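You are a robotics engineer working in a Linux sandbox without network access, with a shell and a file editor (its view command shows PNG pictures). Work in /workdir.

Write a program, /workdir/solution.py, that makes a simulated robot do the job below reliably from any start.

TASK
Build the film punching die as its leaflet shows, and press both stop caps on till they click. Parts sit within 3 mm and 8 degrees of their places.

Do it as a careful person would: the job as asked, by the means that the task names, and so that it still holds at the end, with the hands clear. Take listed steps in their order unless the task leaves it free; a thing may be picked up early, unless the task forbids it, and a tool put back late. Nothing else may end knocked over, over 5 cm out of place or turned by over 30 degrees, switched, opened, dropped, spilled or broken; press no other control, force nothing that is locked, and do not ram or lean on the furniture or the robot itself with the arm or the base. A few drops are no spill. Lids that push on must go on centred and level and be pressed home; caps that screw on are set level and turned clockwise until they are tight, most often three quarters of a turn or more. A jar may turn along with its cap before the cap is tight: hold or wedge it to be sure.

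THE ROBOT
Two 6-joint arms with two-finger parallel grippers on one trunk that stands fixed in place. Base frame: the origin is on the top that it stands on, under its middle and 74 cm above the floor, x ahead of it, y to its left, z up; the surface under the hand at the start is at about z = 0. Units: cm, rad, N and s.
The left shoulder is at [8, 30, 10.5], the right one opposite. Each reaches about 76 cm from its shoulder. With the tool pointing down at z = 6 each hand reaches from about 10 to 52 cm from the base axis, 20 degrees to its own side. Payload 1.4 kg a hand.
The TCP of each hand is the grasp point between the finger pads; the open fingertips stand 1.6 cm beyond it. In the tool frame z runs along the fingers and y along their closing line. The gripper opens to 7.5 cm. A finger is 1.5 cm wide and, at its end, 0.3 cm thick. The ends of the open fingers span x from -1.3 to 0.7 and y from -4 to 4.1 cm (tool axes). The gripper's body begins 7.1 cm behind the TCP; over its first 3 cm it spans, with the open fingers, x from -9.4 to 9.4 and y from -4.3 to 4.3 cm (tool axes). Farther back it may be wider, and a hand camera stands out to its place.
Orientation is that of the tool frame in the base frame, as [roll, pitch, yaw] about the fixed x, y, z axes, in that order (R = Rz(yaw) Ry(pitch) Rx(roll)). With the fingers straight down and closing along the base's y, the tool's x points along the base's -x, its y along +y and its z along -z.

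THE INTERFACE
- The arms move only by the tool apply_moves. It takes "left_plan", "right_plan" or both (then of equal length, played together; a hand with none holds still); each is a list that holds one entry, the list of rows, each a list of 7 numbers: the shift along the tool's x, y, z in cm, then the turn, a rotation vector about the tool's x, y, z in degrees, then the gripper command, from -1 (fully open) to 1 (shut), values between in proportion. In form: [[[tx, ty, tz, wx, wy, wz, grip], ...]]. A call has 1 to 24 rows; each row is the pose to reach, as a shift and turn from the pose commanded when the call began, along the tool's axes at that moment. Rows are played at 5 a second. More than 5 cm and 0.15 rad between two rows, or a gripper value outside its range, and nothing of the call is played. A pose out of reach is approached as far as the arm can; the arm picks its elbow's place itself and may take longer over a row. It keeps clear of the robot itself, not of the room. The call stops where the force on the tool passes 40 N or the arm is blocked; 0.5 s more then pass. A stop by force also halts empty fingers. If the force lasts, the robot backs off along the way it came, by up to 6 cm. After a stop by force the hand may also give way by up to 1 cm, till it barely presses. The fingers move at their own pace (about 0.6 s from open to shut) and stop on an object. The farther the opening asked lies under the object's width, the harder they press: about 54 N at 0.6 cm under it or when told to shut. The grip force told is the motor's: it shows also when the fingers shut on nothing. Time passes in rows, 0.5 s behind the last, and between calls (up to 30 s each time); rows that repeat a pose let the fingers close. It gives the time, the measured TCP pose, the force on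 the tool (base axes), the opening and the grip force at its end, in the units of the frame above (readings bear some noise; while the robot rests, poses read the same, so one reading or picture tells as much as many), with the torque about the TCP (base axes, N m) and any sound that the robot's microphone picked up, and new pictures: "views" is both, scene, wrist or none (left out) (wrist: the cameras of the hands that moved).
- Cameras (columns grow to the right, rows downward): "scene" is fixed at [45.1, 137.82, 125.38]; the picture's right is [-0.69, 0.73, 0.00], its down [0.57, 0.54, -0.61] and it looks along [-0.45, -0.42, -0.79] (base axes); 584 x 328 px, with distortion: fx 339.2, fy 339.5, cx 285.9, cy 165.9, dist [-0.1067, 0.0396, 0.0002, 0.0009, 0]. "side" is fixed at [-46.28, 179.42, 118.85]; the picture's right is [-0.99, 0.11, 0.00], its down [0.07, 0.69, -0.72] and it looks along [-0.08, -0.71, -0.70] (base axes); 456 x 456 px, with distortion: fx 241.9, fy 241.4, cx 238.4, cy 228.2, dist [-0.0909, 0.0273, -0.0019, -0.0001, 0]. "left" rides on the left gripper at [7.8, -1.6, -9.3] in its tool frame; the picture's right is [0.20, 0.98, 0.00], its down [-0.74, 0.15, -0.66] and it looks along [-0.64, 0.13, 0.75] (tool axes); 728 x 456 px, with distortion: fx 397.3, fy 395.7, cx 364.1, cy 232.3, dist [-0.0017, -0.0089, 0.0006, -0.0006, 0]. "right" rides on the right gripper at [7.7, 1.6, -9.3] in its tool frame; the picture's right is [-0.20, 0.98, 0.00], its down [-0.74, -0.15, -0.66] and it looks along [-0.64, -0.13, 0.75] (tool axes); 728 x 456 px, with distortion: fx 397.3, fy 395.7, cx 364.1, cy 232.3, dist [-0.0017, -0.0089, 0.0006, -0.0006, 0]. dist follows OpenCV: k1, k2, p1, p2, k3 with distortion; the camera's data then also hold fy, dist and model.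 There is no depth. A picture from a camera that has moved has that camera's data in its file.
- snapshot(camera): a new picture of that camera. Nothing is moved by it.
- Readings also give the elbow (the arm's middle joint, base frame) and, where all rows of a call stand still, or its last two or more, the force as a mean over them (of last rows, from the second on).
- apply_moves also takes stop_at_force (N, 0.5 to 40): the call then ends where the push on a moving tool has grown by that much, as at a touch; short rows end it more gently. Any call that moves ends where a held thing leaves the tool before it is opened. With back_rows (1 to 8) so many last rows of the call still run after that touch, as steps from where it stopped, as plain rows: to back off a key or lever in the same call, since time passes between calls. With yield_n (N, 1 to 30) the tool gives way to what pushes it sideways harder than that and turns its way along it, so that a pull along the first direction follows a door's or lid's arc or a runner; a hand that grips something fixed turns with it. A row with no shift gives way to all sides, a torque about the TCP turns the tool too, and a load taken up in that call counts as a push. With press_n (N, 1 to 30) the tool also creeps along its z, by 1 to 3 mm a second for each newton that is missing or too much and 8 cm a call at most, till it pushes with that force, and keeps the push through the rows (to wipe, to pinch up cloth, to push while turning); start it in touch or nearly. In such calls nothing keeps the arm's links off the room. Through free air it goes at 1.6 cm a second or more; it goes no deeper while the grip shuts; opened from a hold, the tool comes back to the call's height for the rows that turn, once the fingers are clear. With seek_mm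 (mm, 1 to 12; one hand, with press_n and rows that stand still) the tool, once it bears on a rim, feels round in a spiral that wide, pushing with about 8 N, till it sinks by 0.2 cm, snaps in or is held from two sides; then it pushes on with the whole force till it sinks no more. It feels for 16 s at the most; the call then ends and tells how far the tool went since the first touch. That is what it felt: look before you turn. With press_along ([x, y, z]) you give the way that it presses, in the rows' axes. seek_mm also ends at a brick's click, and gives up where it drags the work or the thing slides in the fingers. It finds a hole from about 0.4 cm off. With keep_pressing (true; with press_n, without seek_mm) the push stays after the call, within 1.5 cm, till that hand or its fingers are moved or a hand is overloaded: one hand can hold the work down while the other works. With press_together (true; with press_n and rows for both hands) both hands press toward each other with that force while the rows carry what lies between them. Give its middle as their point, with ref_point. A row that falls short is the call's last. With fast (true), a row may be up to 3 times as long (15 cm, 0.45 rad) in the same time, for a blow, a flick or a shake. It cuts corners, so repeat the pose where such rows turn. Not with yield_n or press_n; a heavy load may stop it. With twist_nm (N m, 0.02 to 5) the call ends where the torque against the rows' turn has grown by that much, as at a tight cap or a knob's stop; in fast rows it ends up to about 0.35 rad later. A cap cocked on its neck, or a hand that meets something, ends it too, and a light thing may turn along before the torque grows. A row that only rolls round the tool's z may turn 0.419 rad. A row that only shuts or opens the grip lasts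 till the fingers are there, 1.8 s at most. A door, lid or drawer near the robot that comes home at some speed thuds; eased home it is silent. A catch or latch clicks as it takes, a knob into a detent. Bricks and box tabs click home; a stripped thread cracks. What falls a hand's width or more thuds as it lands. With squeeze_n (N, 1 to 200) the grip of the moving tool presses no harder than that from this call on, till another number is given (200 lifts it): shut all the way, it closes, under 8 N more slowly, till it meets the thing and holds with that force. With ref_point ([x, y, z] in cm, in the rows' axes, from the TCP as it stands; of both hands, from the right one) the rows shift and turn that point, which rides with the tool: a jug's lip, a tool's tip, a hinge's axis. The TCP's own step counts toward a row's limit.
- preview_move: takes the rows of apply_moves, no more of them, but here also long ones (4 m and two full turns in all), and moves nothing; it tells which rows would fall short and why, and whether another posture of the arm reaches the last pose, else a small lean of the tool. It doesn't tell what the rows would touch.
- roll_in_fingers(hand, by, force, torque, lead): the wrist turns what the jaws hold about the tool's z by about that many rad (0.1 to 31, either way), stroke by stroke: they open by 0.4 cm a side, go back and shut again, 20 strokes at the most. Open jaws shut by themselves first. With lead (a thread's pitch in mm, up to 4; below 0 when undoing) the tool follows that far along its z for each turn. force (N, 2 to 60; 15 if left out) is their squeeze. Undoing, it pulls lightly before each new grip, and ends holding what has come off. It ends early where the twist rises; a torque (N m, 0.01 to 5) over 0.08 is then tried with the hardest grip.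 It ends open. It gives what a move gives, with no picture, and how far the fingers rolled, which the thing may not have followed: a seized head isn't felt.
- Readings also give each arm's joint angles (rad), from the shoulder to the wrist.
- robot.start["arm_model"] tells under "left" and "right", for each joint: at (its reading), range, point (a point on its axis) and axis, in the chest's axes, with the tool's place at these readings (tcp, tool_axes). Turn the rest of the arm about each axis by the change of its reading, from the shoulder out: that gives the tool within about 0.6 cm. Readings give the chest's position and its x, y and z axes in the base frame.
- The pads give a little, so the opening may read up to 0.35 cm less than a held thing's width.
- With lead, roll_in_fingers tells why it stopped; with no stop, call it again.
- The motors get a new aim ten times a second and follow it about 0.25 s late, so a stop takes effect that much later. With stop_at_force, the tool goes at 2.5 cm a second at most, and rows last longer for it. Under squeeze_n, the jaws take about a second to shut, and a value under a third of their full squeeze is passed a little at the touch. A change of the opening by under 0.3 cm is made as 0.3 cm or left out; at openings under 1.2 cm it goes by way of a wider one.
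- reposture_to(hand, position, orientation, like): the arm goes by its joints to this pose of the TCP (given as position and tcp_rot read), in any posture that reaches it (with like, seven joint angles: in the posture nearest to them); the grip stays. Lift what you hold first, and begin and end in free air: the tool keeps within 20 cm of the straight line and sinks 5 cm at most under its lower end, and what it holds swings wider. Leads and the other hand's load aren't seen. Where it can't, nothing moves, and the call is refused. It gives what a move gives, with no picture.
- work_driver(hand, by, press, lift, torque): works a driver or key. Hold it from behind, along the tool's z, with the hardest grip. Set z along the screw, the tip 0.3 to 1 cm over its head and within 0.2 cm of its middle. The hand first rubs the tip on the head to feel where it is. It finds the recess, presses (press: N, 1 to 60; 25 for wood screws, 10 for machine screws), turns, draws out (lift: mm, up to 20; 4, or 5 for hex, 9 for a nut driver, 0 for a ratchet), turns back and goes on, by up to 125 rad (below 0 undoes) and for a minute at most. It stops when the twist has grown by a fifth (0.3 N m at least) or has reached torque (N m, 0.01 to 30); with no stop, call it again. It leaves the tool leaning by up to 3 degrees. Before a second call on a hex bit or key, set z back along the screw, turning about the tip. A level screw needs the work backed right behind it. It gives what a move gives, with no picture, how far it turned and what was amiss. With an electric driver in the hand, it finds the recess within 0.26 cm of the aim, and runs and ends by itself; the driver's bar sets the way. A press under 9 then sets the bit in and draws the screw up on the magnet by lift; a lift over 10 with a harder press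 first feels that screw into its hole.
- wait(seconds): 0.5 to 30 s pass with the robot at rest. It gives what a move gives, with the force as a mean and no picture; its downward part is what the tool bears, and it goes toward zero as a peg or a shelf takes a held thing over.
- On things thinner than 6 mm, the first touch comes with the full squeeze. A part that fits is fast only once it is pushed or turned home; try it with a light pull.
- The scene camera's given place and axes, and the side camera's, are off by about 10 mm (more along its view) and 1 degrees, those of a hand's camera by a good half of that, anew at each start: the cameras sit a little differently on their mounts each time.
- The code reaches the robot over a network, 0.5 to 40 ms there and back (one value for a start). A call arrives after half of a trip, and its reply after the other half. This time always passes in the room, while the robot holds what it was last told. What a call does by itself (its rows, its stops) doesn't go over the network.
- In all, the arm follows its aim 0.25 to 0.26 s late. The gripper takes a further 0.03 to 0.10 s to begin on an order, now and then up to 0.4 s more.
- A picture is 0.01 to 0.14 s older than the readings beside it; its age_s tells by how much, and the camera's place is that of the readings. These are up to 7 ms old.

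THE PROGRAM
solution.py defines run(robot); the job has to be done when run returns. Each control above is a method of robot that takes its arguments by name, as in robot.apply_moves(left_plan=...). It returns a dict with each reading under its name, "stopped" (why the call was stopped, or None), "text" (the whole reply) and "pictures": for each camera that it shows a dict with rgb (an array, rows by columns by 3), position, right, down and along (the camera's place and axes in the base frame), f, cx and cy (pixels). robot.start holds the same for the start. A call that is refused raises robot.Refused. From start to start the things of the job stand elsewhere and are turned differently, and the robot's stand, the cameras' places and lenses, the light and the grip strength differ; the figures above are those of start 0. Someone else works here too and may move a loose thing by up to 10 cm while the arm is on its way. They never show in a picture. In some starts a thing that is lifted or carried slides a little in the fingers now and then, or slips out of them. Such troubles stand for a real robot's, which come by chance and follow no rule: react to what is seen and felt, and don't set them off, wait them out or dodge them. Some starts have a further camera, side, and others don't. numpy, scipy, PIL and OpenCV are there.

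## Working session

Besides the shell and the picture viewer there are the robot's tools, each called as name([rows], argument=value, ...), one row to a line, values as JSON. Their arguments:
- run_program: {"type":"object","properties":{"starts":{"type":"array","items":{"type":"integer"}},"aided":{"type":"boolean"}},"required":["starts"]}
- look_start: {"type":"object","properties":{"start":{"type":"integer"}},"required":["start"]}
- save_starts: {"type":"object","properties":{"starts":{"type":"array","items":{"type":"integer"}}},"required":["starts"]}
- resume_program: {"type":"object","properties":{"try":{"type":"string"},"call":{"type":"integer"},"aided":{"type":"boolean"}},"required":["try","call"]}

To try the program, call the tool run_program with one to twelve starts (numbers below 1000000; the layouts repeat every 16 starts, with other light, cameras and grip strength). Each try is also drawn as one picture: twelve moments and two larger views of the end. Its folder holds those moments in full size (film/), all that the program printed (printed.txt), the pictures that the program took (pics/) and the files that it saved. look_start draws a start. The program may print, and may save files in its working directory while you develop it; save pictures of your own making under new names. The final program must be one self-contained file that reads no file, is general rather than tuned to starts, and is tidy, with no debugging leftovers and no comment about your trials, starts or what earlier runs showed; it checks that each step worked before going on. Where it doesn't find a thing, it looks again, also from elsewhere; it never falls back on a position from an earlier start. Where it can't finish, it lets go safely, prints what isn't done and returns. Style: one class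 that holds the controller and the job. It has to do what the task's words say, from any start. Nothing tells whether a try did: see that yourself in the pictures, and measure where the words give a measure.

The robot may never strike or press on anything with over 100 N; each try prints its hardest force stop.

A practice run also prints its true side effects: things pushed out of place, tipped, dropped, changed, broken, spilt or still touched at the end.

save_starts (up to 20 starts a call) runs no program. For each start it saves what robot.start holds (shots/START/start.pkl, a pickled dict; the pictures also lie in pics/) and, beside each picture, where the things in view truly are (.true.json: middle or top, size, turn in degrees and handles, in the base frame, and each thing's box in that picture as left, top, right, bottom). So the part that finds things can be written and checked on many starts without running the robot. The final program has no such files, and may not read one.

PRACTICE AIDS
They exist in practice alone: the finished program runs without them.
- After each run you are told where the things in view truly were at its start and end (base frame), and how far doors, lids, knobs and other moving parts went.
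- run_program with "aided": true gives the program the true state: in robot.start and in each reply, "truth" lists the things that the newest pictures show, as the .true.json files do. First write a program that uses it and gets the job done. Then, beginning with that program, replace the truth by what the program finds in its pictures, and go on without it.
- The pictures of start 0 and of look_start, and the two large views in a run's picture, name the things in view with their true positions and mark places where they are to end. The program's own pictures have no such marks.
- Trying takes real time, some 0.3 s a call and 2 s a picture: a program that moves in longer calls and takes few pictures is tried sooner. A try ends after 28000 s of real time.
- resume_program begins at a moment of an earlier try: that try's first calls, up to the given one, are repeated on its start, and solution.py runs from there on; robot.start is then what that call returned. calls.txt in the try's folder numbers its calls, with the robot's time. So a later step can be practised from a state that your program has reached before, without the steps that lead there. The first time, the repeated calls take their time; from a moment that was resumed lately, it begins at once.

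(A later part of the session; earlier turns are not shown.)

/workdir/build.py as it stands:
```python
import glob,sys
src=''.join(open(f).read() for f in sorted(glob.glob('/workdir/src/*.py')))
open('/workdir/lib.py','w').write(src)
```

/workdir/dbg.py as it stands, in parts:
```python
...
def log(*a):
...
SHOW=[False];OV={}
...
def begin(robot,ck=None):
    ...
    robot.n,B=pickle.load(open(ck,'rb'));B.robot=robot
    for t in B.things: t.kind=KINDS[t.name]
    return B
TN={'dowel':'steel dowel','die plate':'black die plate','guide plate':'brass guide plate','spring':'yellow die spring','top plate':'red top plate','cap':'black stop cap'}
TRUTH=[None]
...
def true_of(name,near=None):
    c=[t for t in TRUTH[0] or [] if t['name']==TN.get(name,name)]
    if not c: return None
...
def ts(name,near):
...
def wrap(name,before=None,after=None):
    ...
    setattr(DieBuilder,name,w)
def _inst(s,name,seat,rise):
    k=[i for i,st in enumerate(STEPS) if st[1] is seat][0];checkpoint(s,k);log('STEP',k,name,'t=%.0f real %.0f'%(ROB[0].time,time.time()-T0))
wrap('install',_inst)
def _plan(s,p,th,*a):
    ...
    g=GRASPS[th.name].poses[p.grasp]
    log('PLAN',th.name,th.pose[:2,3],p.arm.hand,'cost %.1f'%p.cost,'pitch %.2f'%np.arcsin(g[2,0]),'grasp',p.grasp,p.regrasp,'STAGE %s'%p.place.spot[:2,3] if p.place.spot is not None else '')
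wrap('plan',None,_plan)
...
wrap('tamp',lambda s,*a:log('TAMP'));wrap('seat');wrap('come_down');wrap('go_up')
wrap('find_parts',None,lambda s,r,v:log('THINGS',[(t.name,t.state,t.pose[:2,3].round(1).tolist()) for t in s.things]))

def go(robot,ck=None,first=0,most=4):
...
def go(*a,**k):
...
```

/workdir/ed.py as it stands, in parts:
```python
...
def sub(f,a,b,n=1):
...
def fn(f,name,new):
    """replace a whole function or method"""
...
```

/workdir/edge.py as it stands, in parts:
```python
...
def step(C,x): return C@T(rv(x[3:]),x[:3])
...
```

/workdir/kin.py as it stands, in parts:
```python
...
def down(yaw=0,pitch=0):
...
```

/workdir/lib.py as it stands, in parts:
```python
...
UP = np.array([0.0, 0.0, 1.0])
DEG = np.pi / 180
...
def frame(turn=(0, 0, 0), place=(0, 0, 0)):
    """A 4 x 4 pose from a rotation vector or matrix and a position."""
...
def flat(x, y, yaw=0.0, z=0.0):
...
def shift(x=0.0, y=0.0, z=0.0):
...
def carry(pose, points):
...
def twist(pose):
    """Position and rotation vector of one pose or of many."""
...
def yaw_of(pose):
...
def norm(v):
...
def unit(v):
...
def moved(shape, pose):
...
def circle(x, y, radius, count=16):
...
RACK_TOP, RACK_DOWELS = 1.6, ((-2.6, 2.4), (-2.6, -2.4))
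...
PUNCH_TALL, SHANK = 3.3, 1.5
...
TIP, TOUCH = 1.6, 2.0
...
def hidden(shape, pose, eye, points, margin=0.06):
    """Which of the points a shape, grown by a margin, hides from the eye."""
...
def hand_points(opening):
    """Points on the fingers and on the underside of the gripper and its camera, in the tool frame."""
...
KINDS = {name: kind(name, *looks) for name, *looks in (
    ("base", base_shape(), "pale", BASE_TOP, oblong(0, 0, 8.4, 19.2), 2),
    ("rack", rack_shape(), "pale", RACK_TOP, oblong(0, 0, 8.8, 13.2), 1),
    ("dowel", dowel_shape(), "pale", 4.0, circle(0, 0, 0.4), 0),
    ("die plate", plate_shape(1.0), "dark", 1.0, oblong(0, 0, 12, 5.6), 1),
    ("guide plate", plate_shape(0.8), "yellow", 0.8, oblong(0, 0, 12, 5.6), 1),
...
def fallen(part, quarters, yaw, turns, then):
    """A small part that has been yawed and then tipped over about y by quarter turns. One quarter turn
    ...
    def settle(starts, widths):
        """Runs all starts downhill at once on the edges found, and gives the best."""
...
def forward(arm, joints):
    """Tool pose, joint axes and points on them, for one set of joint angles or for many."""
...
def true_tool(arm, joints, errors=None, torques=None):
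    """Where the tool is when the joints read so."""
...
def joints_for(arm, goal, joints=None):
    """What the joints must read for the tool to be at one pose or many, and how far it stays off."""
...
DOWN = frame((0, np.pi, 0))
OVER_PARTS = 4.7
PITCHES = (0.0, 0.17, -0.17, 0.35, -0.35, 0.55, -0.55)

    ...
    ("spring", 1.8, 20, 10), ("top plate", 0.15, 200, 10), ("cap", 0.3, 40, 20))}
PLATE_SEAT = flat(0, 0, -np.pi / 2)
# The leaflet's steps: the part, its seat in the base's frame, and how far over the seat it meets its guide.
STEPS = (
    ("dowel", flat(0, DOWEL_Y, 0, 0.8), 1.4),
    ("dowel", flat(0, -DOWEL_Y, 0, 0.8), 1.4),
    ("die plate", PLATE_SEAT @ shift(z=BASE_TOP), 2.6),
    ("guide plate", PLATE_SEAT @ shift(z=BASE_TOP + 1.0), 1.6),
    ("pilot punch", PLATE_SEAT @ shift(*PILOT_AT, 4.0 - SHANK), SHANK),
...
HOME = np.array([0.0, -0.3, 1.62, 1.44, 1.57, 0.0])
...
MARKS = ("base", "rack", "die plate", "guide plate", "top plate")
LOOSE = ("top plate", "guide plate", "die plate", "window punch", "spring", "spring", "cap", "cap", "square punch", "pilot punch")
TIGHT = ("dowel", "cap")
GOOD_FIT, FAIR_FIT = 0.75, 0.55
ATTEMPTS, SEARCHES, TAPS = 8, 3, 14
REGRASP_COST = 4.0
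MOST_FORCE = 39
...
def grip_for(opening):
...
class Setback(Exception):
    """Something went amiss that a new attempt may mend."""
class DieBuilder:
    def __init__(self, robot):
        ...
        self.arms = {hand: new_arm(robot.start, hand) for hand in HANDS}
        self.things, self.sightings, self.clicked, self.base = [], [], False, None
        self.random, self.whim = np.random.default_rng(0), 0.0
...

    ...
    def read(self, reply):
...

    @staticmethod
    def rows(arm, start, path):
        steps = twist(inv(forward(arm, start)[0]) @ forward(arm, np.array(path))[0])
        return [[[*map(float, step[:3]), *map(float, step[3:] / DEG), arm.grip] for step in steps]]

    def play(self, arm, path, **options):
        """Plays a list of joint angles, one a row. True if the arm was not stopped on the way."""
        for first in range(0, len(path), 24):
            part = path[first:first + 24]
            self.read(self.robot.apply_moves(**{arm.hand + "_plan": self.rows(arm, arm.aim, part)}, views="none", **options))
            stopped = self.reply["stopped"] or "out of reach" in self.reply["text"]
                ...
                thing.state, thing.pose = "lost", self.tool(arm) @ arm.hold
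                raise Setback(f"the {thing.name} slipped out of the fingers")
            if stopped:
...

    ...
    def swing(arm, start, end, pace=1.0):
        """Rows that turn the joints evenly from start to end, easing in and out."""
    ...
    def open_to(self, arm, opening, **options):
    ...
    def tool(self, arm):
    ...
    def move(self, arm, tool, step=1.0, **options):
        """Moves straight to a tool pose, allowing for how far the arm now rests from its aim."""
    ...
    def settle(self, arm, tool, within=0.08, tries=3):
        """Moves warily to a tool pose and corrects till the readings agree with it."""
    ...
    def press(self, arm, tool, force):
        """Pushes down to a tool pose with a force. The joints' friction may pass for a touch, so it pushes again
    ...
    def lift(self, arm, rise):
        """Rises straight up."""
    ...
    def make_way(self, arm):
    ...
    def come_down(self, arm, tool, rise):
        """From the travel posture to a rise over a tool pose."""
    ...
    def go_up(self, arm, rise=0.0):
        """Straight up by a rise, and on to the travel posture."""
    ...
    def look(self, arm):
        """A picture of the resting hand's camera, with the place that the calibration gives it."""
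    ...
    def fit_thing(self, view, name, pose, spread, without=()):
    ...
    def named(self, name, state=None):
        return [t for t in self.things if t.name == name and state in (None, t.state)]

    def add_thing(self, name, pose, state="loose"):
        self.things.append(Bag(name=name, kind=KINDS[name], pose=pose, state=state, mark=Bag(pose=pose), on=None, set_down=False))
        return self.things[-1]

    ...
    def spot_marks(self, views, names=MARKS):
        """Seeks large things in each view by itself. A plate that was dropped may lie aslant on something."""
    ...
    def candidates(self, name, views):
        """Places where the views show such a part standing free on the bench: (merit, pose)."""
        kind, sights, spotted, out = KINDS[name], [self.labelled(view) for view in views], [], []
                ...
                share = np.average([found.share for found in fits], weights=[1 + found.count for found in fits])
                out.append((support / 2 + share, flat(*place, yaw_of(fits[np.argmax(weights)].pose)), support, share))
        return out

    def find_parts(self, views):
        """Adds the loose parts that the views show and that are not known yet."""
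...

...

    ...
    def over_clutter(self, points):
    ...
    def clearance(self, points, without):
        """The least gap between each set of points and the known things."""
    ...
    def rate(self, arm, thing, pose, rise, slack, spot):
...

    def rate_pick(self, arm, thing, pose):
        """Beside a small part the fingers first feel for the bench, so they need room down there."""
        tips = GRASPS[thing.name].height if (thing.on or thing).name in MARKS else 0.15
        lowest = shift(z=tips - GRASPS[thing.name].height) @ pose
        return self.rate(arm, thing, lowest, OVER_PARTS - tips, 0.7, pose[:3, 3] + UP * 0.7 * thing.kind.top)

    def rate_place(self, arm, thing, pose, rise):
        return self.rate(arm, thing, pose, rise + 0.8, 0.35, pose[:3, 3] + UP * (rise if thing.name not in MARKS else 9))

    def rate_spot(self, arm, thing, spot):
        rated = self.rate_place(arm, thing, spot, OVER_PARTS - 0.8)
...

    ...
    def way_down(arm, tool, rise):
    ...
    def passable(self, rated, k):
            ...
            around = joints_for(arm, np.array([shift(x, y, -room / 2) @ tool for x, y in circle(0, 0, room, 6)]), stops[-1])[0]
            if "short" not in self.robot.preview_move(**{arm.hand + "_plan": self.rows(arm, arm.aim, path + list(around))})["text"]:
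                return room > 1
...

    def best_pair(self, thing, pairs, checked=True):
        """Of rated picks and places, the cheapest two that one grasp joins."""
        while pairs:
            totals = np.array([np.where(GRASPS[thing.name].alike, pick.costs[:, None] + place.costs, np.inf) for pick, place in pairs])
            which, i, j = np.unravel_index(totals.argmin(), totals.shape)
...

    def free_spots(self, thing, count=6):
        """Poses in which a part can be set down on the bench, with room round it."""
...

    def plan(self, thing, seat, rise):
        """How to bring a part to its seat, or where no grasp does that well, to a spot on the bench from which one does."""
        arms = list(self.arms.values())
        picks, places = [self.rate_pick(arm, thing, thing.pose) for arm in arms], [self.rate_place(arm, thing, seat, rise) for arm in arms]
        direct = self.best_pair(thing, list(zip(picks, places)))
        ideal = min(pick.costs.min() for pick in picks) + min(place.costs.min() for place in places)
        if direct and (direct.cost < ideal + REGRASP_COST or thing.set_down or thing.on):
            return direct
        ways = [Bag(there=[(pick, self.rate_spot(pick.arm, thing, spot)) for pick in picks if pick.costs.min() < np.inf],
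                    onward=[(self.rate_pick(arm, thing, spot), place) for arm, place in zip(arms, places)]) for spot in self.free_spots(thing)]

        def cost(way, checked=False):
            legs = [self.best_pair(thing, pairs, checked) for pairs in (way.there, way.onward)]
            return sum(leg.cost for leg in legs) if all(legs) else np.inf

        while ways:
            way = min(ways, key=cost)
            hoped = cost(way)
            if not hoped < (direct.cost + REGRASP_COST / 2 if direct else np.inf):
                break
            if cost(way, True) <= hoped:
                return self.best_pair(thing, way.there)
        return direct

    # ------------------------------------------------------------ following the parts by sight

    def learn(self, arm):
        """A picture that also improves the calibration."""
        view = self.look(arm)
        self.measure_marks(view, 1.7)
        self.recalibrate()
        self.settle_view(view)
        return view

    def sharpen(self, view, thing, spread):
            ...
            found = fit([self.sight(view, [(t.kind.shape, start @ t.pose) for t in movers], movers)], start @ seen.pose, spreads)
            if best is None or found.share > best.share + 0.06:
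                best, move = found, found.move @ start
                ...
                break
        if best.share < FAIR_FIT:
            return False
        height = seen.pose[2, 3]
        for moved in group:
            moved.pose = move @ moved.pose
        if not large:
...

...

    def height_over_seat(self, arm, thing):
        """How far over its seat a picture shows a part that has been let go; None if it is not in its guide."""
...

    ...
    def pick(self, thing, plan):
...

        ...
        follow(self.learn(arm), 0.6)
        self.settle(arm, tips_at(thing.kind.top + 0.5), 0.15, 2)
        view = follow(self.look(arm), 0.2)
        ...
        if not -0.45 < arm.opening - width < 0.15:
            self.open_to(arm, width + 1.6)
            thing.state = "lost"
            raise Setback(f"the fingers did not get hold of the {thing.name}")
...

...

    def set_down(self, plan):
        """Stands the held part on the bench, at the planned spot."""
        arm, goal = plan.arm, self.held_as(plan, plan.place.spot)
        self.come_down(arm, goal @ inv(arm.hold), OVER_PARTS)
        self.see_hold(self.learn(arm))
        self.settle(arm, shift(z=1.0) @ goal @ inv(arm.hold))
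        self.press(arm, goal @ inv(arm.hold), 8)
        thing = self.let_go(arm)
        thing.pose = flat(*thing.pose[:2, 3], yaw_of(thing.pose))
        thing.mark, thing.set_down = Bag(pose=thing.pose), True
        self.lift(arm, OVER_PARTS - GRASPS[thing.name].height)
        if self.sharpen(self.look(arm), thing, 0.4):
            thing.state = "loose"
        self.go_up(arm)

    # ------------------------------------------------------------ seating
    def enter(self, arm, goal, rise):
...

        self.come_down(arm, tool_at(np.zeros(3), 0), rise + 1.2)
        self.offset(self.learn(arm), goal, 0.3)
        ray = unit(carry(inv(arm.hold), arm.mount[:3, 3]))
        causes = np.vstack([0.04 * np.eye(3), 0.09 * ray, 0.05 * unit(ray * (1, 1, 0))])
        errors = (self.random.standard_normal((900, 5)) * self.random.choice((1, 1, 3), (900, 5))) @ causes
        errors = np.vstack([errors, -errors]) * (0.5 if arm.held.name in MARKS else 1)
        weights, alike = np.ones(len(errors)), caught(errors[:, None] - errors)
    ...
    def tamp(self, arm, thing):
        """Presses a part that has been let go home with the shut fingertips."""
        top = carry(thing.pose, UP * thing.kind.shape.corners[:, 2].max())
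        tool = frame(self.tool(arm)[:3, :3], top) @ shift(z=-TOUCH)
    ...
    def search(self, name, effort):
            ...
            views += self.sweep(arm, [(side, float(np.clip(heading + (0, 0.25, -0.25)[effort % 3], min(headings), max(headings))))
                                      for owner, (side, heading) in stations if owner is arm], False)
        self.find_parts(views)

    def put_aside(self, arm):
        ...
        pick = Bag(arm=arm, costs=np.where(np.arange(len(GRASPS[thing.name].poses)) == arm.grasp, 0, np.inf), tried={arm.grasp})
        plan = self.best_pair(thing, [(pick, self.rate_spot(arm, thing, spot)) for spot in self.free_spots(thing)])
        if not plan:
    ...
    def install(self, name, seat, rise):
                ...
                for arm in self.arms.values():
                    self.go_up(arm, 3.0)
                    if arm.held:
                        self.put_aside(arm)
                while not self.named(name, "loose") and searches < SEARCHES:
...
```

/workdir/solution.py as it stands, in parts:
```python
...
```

```bash
cd /workdir && cp -r src src_old5 && cat ed.py && cat > edit1.py <<'EOF'
from ed import *
import re
p='src/d_grasps.py';s=open(p).read()
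a=s.index('PITCHES =');b=s.index('PLATE_SEAT =')
s=s[:a]+'''# How far the hand leans about its closing line, the camera's side down. A fallen part is taken with the
# other side as far down as it goes, and set down a quarter turn further.
PITCHES = (0.0, 0.17, -0.17, 0.35, -0.35, 0.55, -0.55)
RIGHTING_PITCH = -0.62


def grasps_of(name, height, squeeze=200, push=0, middle=0.0):
    """All ways to take a part from above, with the fingertips at a height over its foot."""
    kind = KINDS[name]
    size = np.ptp(kind.outline, axis=0)
    long = size[0] > 7
    yaws = np.arange(0, 360, 180 if long or kind.then == kind.part else 90 if kind.turns else 15) * DEG
    pitches, ahead = (PITCHES[:5] + (RIGHTING_PITCH,), -0.45) if kind.then else (PITCHES, 0.6)
    ways = np.array([(yaw, pitch, slide) for yaw in yaws for pitch in pitches for slide in ((0, -2.5, 2.5) if long else (0,))])
    poses = np.array([flat(middle, 0, yaw, height + 0.75 * abs(np.sin(pitch))) @ shift(slide + ahead * np.tan(pitch))
                      @ frame((0, -pitch, 0)) @ DOWN @ shift(z=-TOUCH) for yaw, pitch, slide in ways])
    apart = (ways[:, None, 0] - ways[:, 0]) * kind.turns / (2 * np.pi)
    alike = (np.abs(ways[:, None, 1:] - ways[:, 1:]).max(-1) < 1e-6) & (np.abs(apart - np.rint(apart)) < 1e-6)
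    costs = np.abs(ways[:, 1]) * (3 + 3 * (ways[:, 1] > 0) * (not long)) + 0.4 * np.abs(ways[:, 2])
    return Bag(poses=poses, widths=np.where(np.abs(np.sin(ways[:, 0])) > 0.9, *size), costs=costs, alike=alike,
               righting=(ways[:, 0] == 0) & (ways[:, 1] == RIGHTING_PITCH), height=height, squeeze=squeeze, push=push)


def righted(kind):
    """The pose of a fallen part that has been turned a quarter back. A low one is left leaning, to keep the camera off the bench."""
    lean = 10 * DEG if KINDS[kind.then].tall < 3.1 else 0
    pose = KINDS[kind.then].own @ inv(kind.own) @ frame((0, lean, 0))
    return shift(z=-carry(pose, kind.shape.corners)[:, 2].min()) @ pose


# For each part: the height of the fingertips over its foot, the squeeze, the push that takes it home, and where along x it is taken.
GRASPS = {name: grasps_of(name, *how) for name, *how in (
    ("dowel", RACK_TOP + 0.25, 200, 20), ("die plate", 0.15, 200, 12), ("guide plate", 0.15, 200, 12),
    ("pilot punch", SHANK + 0.35, 200, 12), ("square punch", SHANK + 0.35, 200, 12), ("window punch", SHANK + 0.35, 200, 12),
    ("spring", 1.8, 20, 10), ("top plate", 0.15, 200, 10), ("cap", 0.3, 40, 20),
    ("lying dowel", 0.1), ("lying spring", 0.4, 20), ("lying cap", 0.35, 40, 0, -0.5),
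    ("lying pilot punch", 0.15, 200, 0, 0.45), ("lying square punch", 0.15, 200, 0, 0.45),
    ("lying window punch", 0.6, 200, 0, 0.45), ("edgewise window punch", 0.6, 200, 0, 0.45),
    ("upturned cap", 0.3, 40), ("upturned pilot punch", 0.3), ("upturned square punch", 0.3), ("upturned window punch", 0.3))}
CLOSE_LOOKS = grasps_of("spring", OVER_PARTS)
'''+s[b:]
s+='PARTS = [name for name, _, _ in STEPS]\n'
open(p,'w').write(s)

p='src/e_control.py'
sub(p,'LOOSE = ("top plate", "guide plate", "die plate", "window punch", "spring", "spring", "cap", "cap", "square punch", "pilot punch")\n','')
sub(p,'ATTEMPTS, SEARCHES, TAPS = 8, 3, 14','ROUNDS, SEARCHES, TAPS = 24, 5, 14')
sub(p,'self.things, self.sightings, self.clicked, self.base = [], [], False, None','self.things, self.sightings, self.blanks, self.clicked, self.base = [], [], [], False, None')
sub(p,'''    def rows(arm, start, path):
        steps = twist(inv(forward(arm, start)[0]) @ forward(arm, np.array(path))[0])
        return [[[*map(float, step[:3]), *map(float, step[3:] / DEG), arm.grip] for step in steps]]''','''    def rows(arm, path, grip):
        steps = twist(inv(forward(arm, arm.aim)[0]) @ forward(arm, np.array(path))[0])
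        return {arm.hand + "_plan": [[[*map(float, step[:3]), *map(float, step[3:] / DEG), grip] for step in steps]]}''')
sub(p,'**{arm.hand + "_plan": self.rows(arm, arm.aim, part)}','**self.rows(arm, part, arm.grip)')
sub(p,'f"the {thing.name} slipped out','f"the {thing.kind.part} slipped out')
sub(p,'if t.name == name and state in (None, t.state)]','if t.kind.part == name and state in (None, t.state)]')
sub(p,'on=None, set_down=False))','on=None, set_down=False, unsure=False))')
sub(p,', support, share))','))')
sub(p,'such a part standing free','such a thing free')

p='src/f_plan.py'
fn(p,'find_parts','''    def find_parts(self, views, sought=None, leeway=0.0):
        """Adds the missing parts that the views show standing, and the sought one whichever way up it is."""
        def missing(name):
            return len(self.named(name)) - len(self.named(name, "lost")) < PARTS.count(name)

        wanted = [name for name, kind in KINDS.items() if missing(kind.part) and (kind.part == sought or not kind.then)]
        self.spot_marks(views, [name for name in wanted if name in MARKS])
        offers = [(merit - 0.2 * sum(norm(blank - pose[:2, 3]) < 1.5 for blank in self.blanks), name, pose)
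                  for name in wanted if name not in MARKS for merit, pose in self.candidates(name, views)]
        for merit, name, pose in sorted(offers, key=lambda offer: -offer[0]):
            kind = KINDS[name]
            least = (1.38 if kind.colour == "pale" else 1.15) - leeway * (kind.part == sought)
            if merit > least and missing(kind.part) and self.clearance(pose[None, :3, 3] + 0.3 * UP, None) > 0.3:
                self.add_thing(name, pose).unsure = sought is not None
''')
fn(p,'rate','''    def rate(self, arm, thing, grasps, pose, rise, slack, spot, allowed=True):
        """For each grasp of a part at a pose, the tool's pose and a cost: low where the arm is at ease there and
        a rise higher, the fingers have room to open by the slack, and the camera sees the spot."""
        tools, openings = pose @ grasps.poses, np.minimum(grasps.widths + 2 * slack, 7.5)
        costs = np.where(allowed, grasps.costs + np.square(norm(tools[:, :2, 3] - arm.points[0, :2]) / 35), np.inf)
        chosen = np.flatnonzero(costs < np.inf)
        joints, miss = joints_for(arm, np.array([tools[chosen], shift(z=rise) @ tools[chosen]]))
        margin = np.minimum(joints - arm.low, arm.high - joints).min((0, 2))
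        costs[chosen] += np.where((miss.max(0) < 0.05) & (margin > 0.04), 0.1 / np.maximum(margin, 0.04), np.inf)
        chosen = np.flatnonzero(costs < np.inf)
        if len(chosen):
            hands = {opening: hand_points(opening) for opening in set(openings)}
            points = np.array([carry(tools[k], hands[openings[k]]) for k in chosen])
            gap = self.clearance(points, thing)
            costs[chosen] += np.where(gap > 0.12, 0.6 / np.maximum(gap, 0.12), np.inf) + 0.7 * np.maximum(0, 2 - self.over_clutter(points).min(-1))
            tall = [t for t in self.things if t is not thing and t.state in ("fixed", "seated") and norm(t.pose[:2, 3] - spot[:2]) < 16]
            ring = spot + np.c_[circle(0, 0, 0.5, 6), np.full(6, 0.1)]
            for k in chosen[costs[chosen] < np.inf] if tall else ():
                eye = (tools[k] @ arm.mount)[:3, 3] + UP * rise / 2
                costs[k] += 2 * np.any([hidden(t.kind.shape, t.pose, eye, ring) for t in tall], 0).mean()
        costs += self.whim * self.random.random(len(costs))
        return Bag(arm=arm, alike=grasps.alike, tools=tools, openings=openings, costs=costs, rise=rise, tried=set(), spot=None, then=None)
''')
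fn(p,'rate_pick','''    def rate_pick(self, arm, thing, pose):
        """Beside a small part the fingers first feel for the bench, so they need room down there."""
        grasps = GRASPS[thing.name]
        tips = grasps.height if (thing.on or thing).name in MARKS else 0.15
        return self.rate(arm, thing, grasps, shift(z=tips - grasps.height) @ pose, OVER_PARTS - tips, 0.7, pose[:3, 3] + UP * 0.7 * thing.kind.top)
''')
fn(p,'rate_place','''    def rate_seat(self, arm, thing, pose, rise):
        return self.rate(arm, thing, GRASPS[thing.name], pose, rise + 0.8, 0.35, pose[:3, 3] + UP * (rise if thing.name not in MARKS else 9))
''')
fn(p,'rate_spot','''    def rate_spot(self, arm, thing, spot, righting=False):
        """Rates setting a part down on the bench, as it is or turned a quarter toward upright."""
        grasps, pose = GRASPS[thing.name], spot @ righted(thing.kind) if righting else spot
        rated = self.rate(arm, thing, grasps, pose, OVER_PARTS, 0.7, spot[:3, 3] + UP * 9, grasps.righting | (not righting))
        rated.spot, rated.then = pose, thing.kind.then if righting else thing.name
        return rated
''')
sub(p,'**{arm.hand + "_plan": self.rows(arm, arm.aim, path + list(around))}','**self.rows(arm, path + list(around), grip_for(rated.openings[k]))')
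sub(p,'def best_pair(self, thing, pairs, checked=True)','def best_pair(self, pairs, checked=True)')
sub(p,'np.where(GRASPS[thing.name].alike,','np.where(place.alike,')
fn(p,'free_spots','''    def free_spots(self, thing, righting=False):
        """Poses in which a part can be set down on the bench, with room round it. Righting needs the arm stretched further."""
        base, turns = self.base.pose, 1 if righting else thing.kind.turns
        outline = circle(0, 0, 3.0) if righting else thing.kind.outline + 1.0 * unit(thing.kind.outline)
        rim = np.c_[outline, np.full(len(outline), 0.3)]
        rim = np.vstack([np.linspace(a, b, 1 + int(norm(b - a)), endpoint=False) for a, b in zip(rim, np.roll(rim, 1, 0))] + [[(0, 0, 0.3)]])
        yaws = np.arange(0, 2 * np.pi / turns, np.pi / 6) if turns else [0.0]
        hands = {min(self.arms.values(), key=lambda arm: norm(arm.points[0, :2] - pose[:2, 3])).hand for pose in (base, thing.pose)}
        offers = []
        for x in np.arange(14, 47, 2.0):
            for y in base[1, 3] + np.arange(-36, 31, 2.0):
                poses = np.array([flat(x, y, yaw) for yaw in yaws])
                points = np.array([carry(pose, rim) for pose in poses])
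                gaps = np.where(self.over_clutter(points).min(-1) > 0, self.clearance(points, thing), -1)
                strain = max(abs(norm(self.arms[hand].points[0, :2] - (x, y)) - (36 if righting else 28)) for hand in hands)
                if gaps.max() > 0.5:
                    offers.append((strain / 6 - gaps.mean(), poses[gaps > 0.5]))
        spots = []
        for _, poses in sorted(offers, key=lambda offer: offer[0]):
            if len(spots) < (10 if righting else 6) and all(norm(poses[0, :2, 3] - other[0, :2, 3]) > 5 for other in spots):
                spots.append(poses)
        return [pose for poses in spots for pose in poses]
''')
fn(p,'plan','''    def plan(self, thing, seat, rise):
        """How to bring a part to its seat (a fallen one: to a spot where it is righted), or where no grasp
        does that well, to a spot on the bench from which one does."""
        def pairs_from(pose):
            picks = {hand: self.rate_pick(arm, thing, pose) for hand, arm in self.arms.items()}
            return [(picks[place.arm.hand], place) for place in places], picks.values()

        places = []
        spots = self.free_spots(thing, True) if thing.kind.then else None
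        for arm in self.arms.values():
            rated = [self.rate_seat(arm, thing, seat, rise)] if spots is None else [self.rate_spot(arm, thing, spot, True) for spot in spots]
            places += sorted(rated, key=lambda place: place.costs.min())[:8]
        pairs, picks = pairs_from(thing.pose)
        direct = self.best_pair(pairs)
        if direct and (thing.set_down or thing.on or thing.kind.then
                       or direct.cost < min(pick.costs.min() for pick in picks) + min(place.costs.min() for place in places) + REGRASP_COST):
            return direct
        ways = [Bag(there=[(pick, self.rate_spot(pick.arm, thing, spot)) for pick in picks if pick.costs.min() < np.inf], onward=pairs_from(spot)[0])
                for spot in self.free_spots(thing)]

        def cost(way, checked=False):
            legs = [self.best_pair(pairs, checked) for pairs in (way.there, way.onward)]
            return sum(leg.cost for leg in legs) if all(legs) else np.inf

        while ways:
            way = min(ways, key=cost)
            hoped = cost(way)
            if not hoped < (direct.cost + REGRASP_COST / 2 if direct else np.inf):
                break
            if cost(way, True) <= hoped:
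                return self.best_pair(way.there)
        return direct
''')

p='src/g_job.py'
sub(p,'''            if best is None or found.share > best.share + 0.06:''','''            found.share *= min(1, found.count / 50) if large and spread >= 0.3 else 1
            if best is None or found.share > best.share + 0.06:''')
sub(p,'''        if best.share < FAIR_FIT:
            return False
        height''','''        if best.share < FAIR_FIT - 0.1 * bool(seen.kind.then):
            return False
        height''')
sub(p,'for moved in group:\n            moved.pose = move @ moved.pose','for member in group:\n            member.pose = move @ member.pose')
sub(p,'''    def height_over_seat(self''','''    def inspect(self, thing):
        """Tells from close by which way up a small part is that may have fallen."""
        place = flat(*thing.pose[:2, 3], yaw_of(thing.pose))
        looks = [self.rate(arm, thing, CLOSE_LOOKS, place, 1.0, 0.7, place[:3, 3] + 0.5 * UP) for arm in self.arms.values()]
        plan, thing.unsure = self.best_pair(list(zip(looks, looks))), False
        if not plan:
            return
        plan.arm.grip = grip_for(plan.pick.openings[plan.grasp])
        self.come_down(plan.arm, plan.pick.tools[plan.grasp], 0)
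        view, offers = self.learn(plan.arm), []
        for name, kind in KINDS.items():
            for yaw in np.arange(0, 2 * np.pi / max(kind.turns, 1), np.pi / 6) if kind.part == thing.kind.part else ():
                found = self.fit_thing(view, name, place @ flat(0, 0, yaw), (0.5, 0.5, 0.1, 0.003, 0.003, 0.25 if kind.turns else 1e-3), [thing])
                offers.append((found.share * min(1, found.count / 50) + 0.04 * (not kind.then), name, found.pose))
        merit, name, pose = max(offers, key=lambda offer: offer[0])
        if merit < 0.5:
            thing.state = "lost"
            self.blanks.append(place[:2, 3])
            raise Setback(f"the {thing.kind.part} is not where it seemed to be")
        thing.name, thing.kind, thing.pose = name, KINDS[name], flat(*pose[:2, 3], yaw_of(pose))

    def height_over_seat(self''')
sub(p,'tips_at(thing.kind.top + 0.5)','tips_at(thing.kind.tall + 0.5)')
sub(p,'self.open_to(arm, width + 1.6)\n            thing.state','self.open_to(arm, width + 1.6)\n            thing.state')
fn(p,'let_go','''    def let_go(self, arm, slack):
        thing, arm.held = arm.held, None
        thing.state, thing.pose = "lost", self.tool(arm) @ arm.hold
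        self.open_to(arm, GRASPS[thing.name].widths[arm.grasp] + 2 * slack)
        return thing
''')
fn(p,'held_as','''    @staticmethod
    def regard(plan):
        """Regards the held part as lying in the fingers by the grasp that it is to be laid down with, which is alike."""
        arm, poses = plan.arm, GRASPS[plan.arm.held.name].poses
        turn = poses[arm.grasp] @ inv(poses[plan.regrasp])
        arm.hold, arm.taken, arm.grasp = arm.hold @ turn, arm.taken @ turn, plan.regrasp
''')
fn(p,'set_down','''    def set_down(self, plan):
        """Sets the held part on the bench, at the planned spot."""
        arm, goal, then = plan.arm, plan.place.spot, plan.place.then
        self.regard(plan)
        self.come_down(arm, goal @ inv(arm.hold), OVER_PARTS)
        self.see_hold(self.learn(arm))
        self.settle(arm, shift(z=1.0) @ goal @ inv(arm.hold))
        self.press(arm, goal @ inv(arm.hold), 8)
        thing = self.let_go(arm, 0.7)
        pose = thing.pose @ thing.kind.own @ inv(KINDS[then].own)
        thing.set_down, thing.unsure = then == thing.name, then != thing.name
        thing.name, thing.kind, thing.state, thing.pose = then, KINDS[then], "loose", flat(*pose[:2, 3], yaw_of(pose))
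        thing.mark = Bag(pose=thing.pose)
        self.go_up(arm, OVER_PARTS - 0.15)
''')
sub(p,'''        self.come_down(arm, tool_at(np.zeros(3), 0), rise + 1.2)
        self.offset(self.learn(arm), goal, 0.3)
''','')
sub(p,'(0.5 if arm.held.name in MARKS else 1)','(0.5 if arm.held.name in ("die plate", "guide plate") else 1)')
fn(p,'seat','''    def push_home(self, arm, goal, rise):
        """Takes the held part into its guide and down it, harder each time while a tight one is not home."""
        thing, push = arm.held, GRASPS[arm.held.name].push
        if self.enter(arm, goal, rise) > 1.5:
            self.move(arm, self.base.pose @ goal @ shift(z=0.7) @ inv(arm.hold), 0.4, stop_at_force=15)
        for force in (push, 30, MOST_FORCE) if thing.name in TIGHT else (push,):
            self.press(arm, self.base.pose @ goal @ inv(arm.hold), force)
            off = self.offset(self.look(arm), goal)
            if self.is_home(thing, off[2]):
                break
        if not self.clicked and (norm(off[:2]) > 0.7 or off[2] > rise - 0.4):
            self.lift(arm, max(rise - off[2], 0) + 0.5)
            raise Setback(f"the {thing.name} is not in its guide")

    def is_home(self, thing, height):
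        return self.clicked if thing.name == "cap" else height < 0.25

    def seat(self, plan, seat, rise):
        """Puts the held part on its seat, and sees (for a cap: also hears) that it is home."""
        arm, thing = plan.arm, plan.arm.held
        self.regard(plan)
        # The top plate hides the base, so the first look is taken from beside it.
        self.come_down(arm, shift(6.0 * (thing.name == "top plate")) @ self.base.pose @ seat @ inv(arm.hold), rise + 1.2)
        self.offset(self.learn(arm), seat, 0.3)
        self.move(arm, shift(z=rise + 1.2) @ self.base.pose @ seat @ inv(arm.hold))
        thing.seat, self.clicked = seat, False
        try:
            self.push_home(arm, seat, rise)
            self.let_go(arm, 0.35)
        except Setback:
            if arm.held:
                raise
            # A part that slips out here may well have fallen into its guide.
            self.open_to(arm, GRASPS[thing.name].widths[arm.grasp] + 0.7)
        self.lift(arm, max(thing.kind.top + 0.6 - GRASPS[thing.name].height, 1.5))
        height = self.height_over_seat(arm, thing)
        for _ in range(3 * (thing.name != "spring")):
            if height is not None and not self.is_home(thing, height):
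                self.tamp(arm, thing)
                height = self.height_over_seat(arm, thing)
        self.go_up(arm, rise)
        if height is None:
            raise Setback(f"the {thing.name} is not on its seat")
        return self.is_home(thing, height)
''')
sub(p,'UP * thing.kind.shape.corners[:, 2].max())','UP * thing.kind.tall)')
sub(p,'''                                      for owner, (side, heading) in stations if owner is arm], False)
        self.find_parts(views)''','''                                      for owner, (side, heading) in stations if owner is arm], False)
        self.find_parts(views, name, 0.06 * effort)''')
sub(p,'plan = self.best_pair(thing, [(pick, self.rate_spot','plan = self.best_pair([(pick, self.rate_spot')
fn(p,'install','''    def free_hand(self, arm):
        self.go_up(arm, 3.0)
        if arm.held:
            self.put_aside(arm)

    def install(self, name, seat, rise):
        """Does one step of the leaflet. True once the part is seen on its seat."""
        searches, self.whim = 0, 0.0
        for _ in range(ROUNDS):
            try:
                for arm in self.arms.values():
                    self.free_hand(arm)
                place = self.base.pose @ seat
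                thing = min(self.named(name, "loose"), key=lambda t: norm(t.pose[:2, 3] - place[:2, 3]), default=None)
                if thing is None and searches == SEARCHES:
                    print(f"The {name} is nowhere to be seen.")
                    break
                if thing is None:
                    self.search(name, searches)
                    searches += 1
                elif thing.unsure:
                    self.inspect(thing)
                else:
                    plan = self.plan(thing, place, rise)
                    if not plan:
                        thing.state = "lost"
                        raise Setback(f"no grasp reaches the {thing.name}")
                    self.pick(thing, plan)
                    searches = 0
                    if plan.place.spot is None:
                        return self.seat(plan, seat, rise)
                    self.set_down(plan)
            except Setback as setback:
                print(f"Trying again: {setback}.")
                self.whim = min(self.whim + 0.5, 3)
        return False
''')
sub(p,'''            self.go_up(arm, 3.0)
            self.play(arm, self.swing(arm, arm.aim, HOME))
''','''            try:
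                self.free_hand(arm)
                self.play(arm, self.swing(arm, arm.aim, HOME))
            except (Setback, self.robot.Refused) as trouble:
                print(f"The {arm.hand} arm stays where it is: {trouble}.")
''')
EOF
python3 edit1.py && python3 build.py && python3 - <<'EOF'
from lib import *
np.set_printoptions(precision=2,suppress=True)
for n,k in KINDS.items():
    if k.then:
        g=GRASPS[n];i=g.righting.argmax();P=hand_points(g.widths[i]+1.4)
        a=carry(g.poses[i],P);T=righted(k)@g.poses[i];b=carry(T,P);far=P[:,2]<-3
        print('%-22s'%n,len(g.poses),g.righting.sum(),'w',g.widths[i].round(2),'pick min z tip %.2f body %.2f'%(a[~far,2].min(),a[far,2].min()),'place tip %.2f body %.2f'%(b[~far,2].min(),b[far,2].min()),'tool z',T[:3,2])
EOF
```

```text
import re
def sub(f,a,b,n=1):
    p='/workdir/src/'+f;s=open(p).read();assert s.count(a)>=1,(f,a);assert n==0 or s.count(a)==n,(f,a,s.count(a));open(p,'w').write(s.replace(a,b))
def fn(f,name,new):
    """replace a whole function or method"""
    p='/workdir/src/'+f;s=open(p).read()
    m=re.search(r'^( *)def '+name+r'\(.*?(?=\n+\1(def |@|# ---)|\n\n+[^ \n]|\n*\Z)',s,re.S|re.M);assert m,(f,name)
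    a=m.start()
    if not new.strip():
        open(p,'w').write(s[:a].rstrip('\n')+s[m.end():]);return
    open(p,'w').write(s[:a]+new.strip('\n')+s[m.end():])Traceback (most recent call last):
  File "/workdir/edit1.py", line 50, in <module>
    sub(p,'LOOSE = ("top plate", "guide plate", "die plate", "window punch", "spring", "spring", "cap", "cap", "square punch", "pilot punch")\n','')
    ~~~^^^^^^^^^^^^^^^^^^^^^^^^^^^^^^^^^^^^^^^^^^^^^^^^^^^^^^^^^^^^^^^^^^^^^^^^^^^^^^^^^^^^^^^^^^^^^^^^^^^^^^^^^^^^^^^^^^^^^^^^^^^^^^^^^^^^^^^^^^^^^
  File "/workdir/ed.py", line 3, in sub
    p='/workdir/src/'+f;s=open(p).read();assert s.count(a)>=1,(f,a);assert n==0 or s.count(a)==n,(f,a,s.count(a));open(p,'w').write(s.replace(a,b))
                          ~~~~^^^
FileNotFoundError: [Errno 2] No such file or directory: '/workdir/src/src/e_control.py'
```

```bash
cd /workdir && cp src_old5/*.py src/ && sed -i "s#^p='src/e_control.py'#p='e_control.py'#; s#^p='src/f_plan.py'#p='f_plan.py'#; s#^p='src/g_job.py'#p='g_job.py'#" edit1.py && python3 edit1.py && python3 build.py && cat > t15.py <<'EOF'
from lib import *
np.set_printoptions(precision=2,suppress=True)
for n,k in KINDS.items():
    if k.then:
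        g=GRASPS[n];i=g.righting.argmax();P=hand_points(g.widths[i]+1.4)
        a=carry(g.poses[i],P);T=righted(k)@g.poses[i];b=carry(T,P);far=P[:,2]<-3
        print('%-22s'%n,len(g.poses),g.righting.sum(),'w',g.widths[i].round(2),'pick min z tip %.2f body %.2f'%(a[~far,2].min(),a[far,2].min()),'place tip %.2f body %.2f'%(b[~far,2].min(),b[far,2].min()),'tool z',T[:3,2])
EOF
python3 t15.py
```

```text
lying dowel            12 1 w 0.8 pick min z tip 0.07 body 0.65 place tip 1.63 body 0.78 tool z [ 0.81  0.   -0.58]
lying spring           12 1 w 2.1 pick min z tip 0.37 body 0.95 place tip 1.40 body 0.55 tool z [ 0.81  0.   -0.58]
lying cap              12 1 w 2.0 pick min z tip 0.32 body 0.90 place tip 0.36 body 1.97 tool z [ 0.7   0.   -0.71]
lying pilot punch      12 1 w 1.3 pick min z tip 0.12 body 0.70 place tip 1.85 body 1.00 tool z [ 0.81  0.   -0.58]
lying square punch     12 1 w 1.5 pick min z tip 0.12 body 0.70 place tip 1.85 body 1.00 tool z [ 0.81  0.   -0.58]
lying window punch     12 1 w 3.0 pick min z tip 0.57 body 1.15 place tip 1.85 body 1.00 tool z [ 0.   -0.81 -0.58]
edgewise window punch  12 1 w 2.6 pick min z tip 0.57 body 1.15 place tip 1.85 body 1.00 tool z [ 0.81  0.   -0.58]
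upturned cap           144 1 w 2.0 pick min z tip 0.27 body 0.85 place tip 0.88 body 2.49 tool z [ 0.7   0.   -0.71]
upturned pilot punch   144 1 w 1.3 pick min z tip 0.27 body 0.85 place tip 0.57 body 2.19 tool z [ 0.7   0.   -0.71]
upturned square punch  24 1 w 1.5 pick min z tip 0.27 body 0.85 place tip 0.68 body 2.30 tool z [ 0.7   0.   -0.71]
upturned window punch  24 1 w 3.0 pick min z tip 0.27 body 0.85 place tip 1.22 body 2.84 tool z [ 0.7  -0.   -0.71]
```

```bash
cd /workdir && python3 - <<'EOF'
s=open('dbg.py').read()
s=s.replace("c=[t for t in TRUTH[0] or [] if t['name']==TN.get(name,name)]","name=KINDS[name].part;c=[t for t in TRUTH[0] or [] if t['name']==TN.get(name,name)]")
s=s.replace("'pitch %.2f'%np.arcsin(g[2,0])","'pitch %.2f'%-np.arcsin(g[2,0])").replace("'STAGE %s'%p.place.spot[:2,3]","'STAGE %s %s'%(p.place.spot[:2,3],p.place.then)")
s=s.replace("wrap('find_parts',None,lambda s,r,v:log('THINGS',[(t.name,t.state,t.pose[:2,3].round(1).tolist()) for t in s.things]))",
"wrap('find_parts',None,lambda s,r,v,*a:log('THINGS',[(t.name,t.state,t.pose[:2,3].round(1).tolist()) for t in s.things if not a or t.kind.part==a[0]]))\nwrap('inspect',lambda s,t:SHOW.__setitem__(0,False),lambda s,r,t:(SHOW.__setitem__(0,True),log('INSPECTED',t.name,t.pose[:2,3],'%.0f'%(yaw_of(t.pose)/DEG),ts(t.name,t.pose[:3,3]))))")
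s=s.replace("def _inst(s,name,seat,rise):\n","def _inst(s,name,seat,rise):\n    SHOW[0]=True\n")
s=s.replace("    for t in B.things: t.kind=KINDS[t.name]\n","    for t in B.things: t.kind=KINDS[t.name]\n")
open('dbg.py','w').write(s)
open('e3.py','w').write('''"""recovery test: lets chosen parts go in mid swing"""
from dbg import *
import dbg
def run(robot,steps=None,ck=None,first=0,last=12):
    start=int(os.getcwd().split('start')[-1].split('_')[0]);rnd=np.random.default_rng(start)
    todo=set(steps if steps is not None else [[0,4,7,10],[1,5,8,11],[0,6,7,11],[1,4,5,6]][start%4])
    seat=DieBuilder.seat
    def w(s,plan,st,rise):
        k=[i for i,x in enumerate(STEPS) if x[1] is st][0];A=plan.arm
        if k in todo:
            todo.discard(k);s.regard(plan);s.make_way(A)
            travel,over,_,_=s.way_down(A,s.base.pose@st@inv(A.hold),rise+1.2)
            path=(s.swing(A,A.aim,travel)+s.swing(A,travel,over,.7))[:24];n=rnd.integers(1,max(2,int(len(path)*.6)));path=path[:n+3]
            rows=s.rows(A,path,1.)
            for r in rows[A.hand+'_plan'][0][n:]: r[6]=grip_for(A.width+1.5)
            log('DROP',A.held.name,'at',true_tool(A,path[-2])[:3,3]);A.is_down=True
            s.read(s.robot.apply_moves(**rows,views='none'));A.aim=A.joints;s.open_to(A,0)
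        return seat(s,plan,st,rise)
    DieBuilder.seat=w
    go(robot,ck,first,most=14)
''')
EOF
echo 'import sys; sys.path.insert(0,"/workdir")
from e3 import run' > solution.py; cat sm.py; cat lg
```

```text
"""summary of runs: sm.py RUN"""
import sys,glob,re
for d in sorted(glob.glob('/workdir/runs/'+sys.argv[1]+'*'),key=lambda d:int(d.split('start')[1])):
    try: L=open(d+'/log.txt').read().split('\n')
    except OSError: continue
    out=[];cur=''
    for l in L:
        n=l.split(']')[0][1:]
        if ' STEP ' in l: out.append(cur);cur=l.split()[2]+':';taps=0
        elif ' PLAN ' in l: cur+=('L' if ' left ' in l else 'R' if ' right ' in l else '?')+('s' if 'STAGE' in l else '')+('p%s'%m[1] if (m:=re.search(r'pitch (-?0\.[1-9])',l)) else '');taps=0
        elif 'press 9 ' in l: cur+='(%s)'%re.search(r'dz (\S+)',l)[1].replace('0.','.')
        elif 'press 10 ' in l: taps+=1
        elif 'ENTERED' in l: cur+='t%d'%taps
        elif ' HEIGHT ' in l: cur+='h'+re.search(r'HEIGHT \D+ (None|\S+)',l)[1].replace('0.','.') if 'None' not in l else 'hNONE'
        elif 'SETBACK' in l: cur+=' <%s %s> '%(n,l.split('SETBACK the ')[-1])
        elif re.search('SEARCH|TAMP|PUT ASIDE|RAISE',l): cur+=' '+l.split()[1]+'@'+n+' '
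        elif '>> ' in l and not re.search(r': force$|heard: snap$',l): cur+=' {%s %s} '%(n,l.split('>> ')[1][:70])
        elif ' END ' in l: cur+=' '+l
    print(d.split('/')[-1],' '.join(out+[cur]))
#!/bin/bash
# lg RUN [pattern to drop]
grep -v -E "   fit|>> stopped.*: force|CHECKPOINT${2:+|$2}" runs/$1*/log.txt -h | cut -c1-${W:-170}
```

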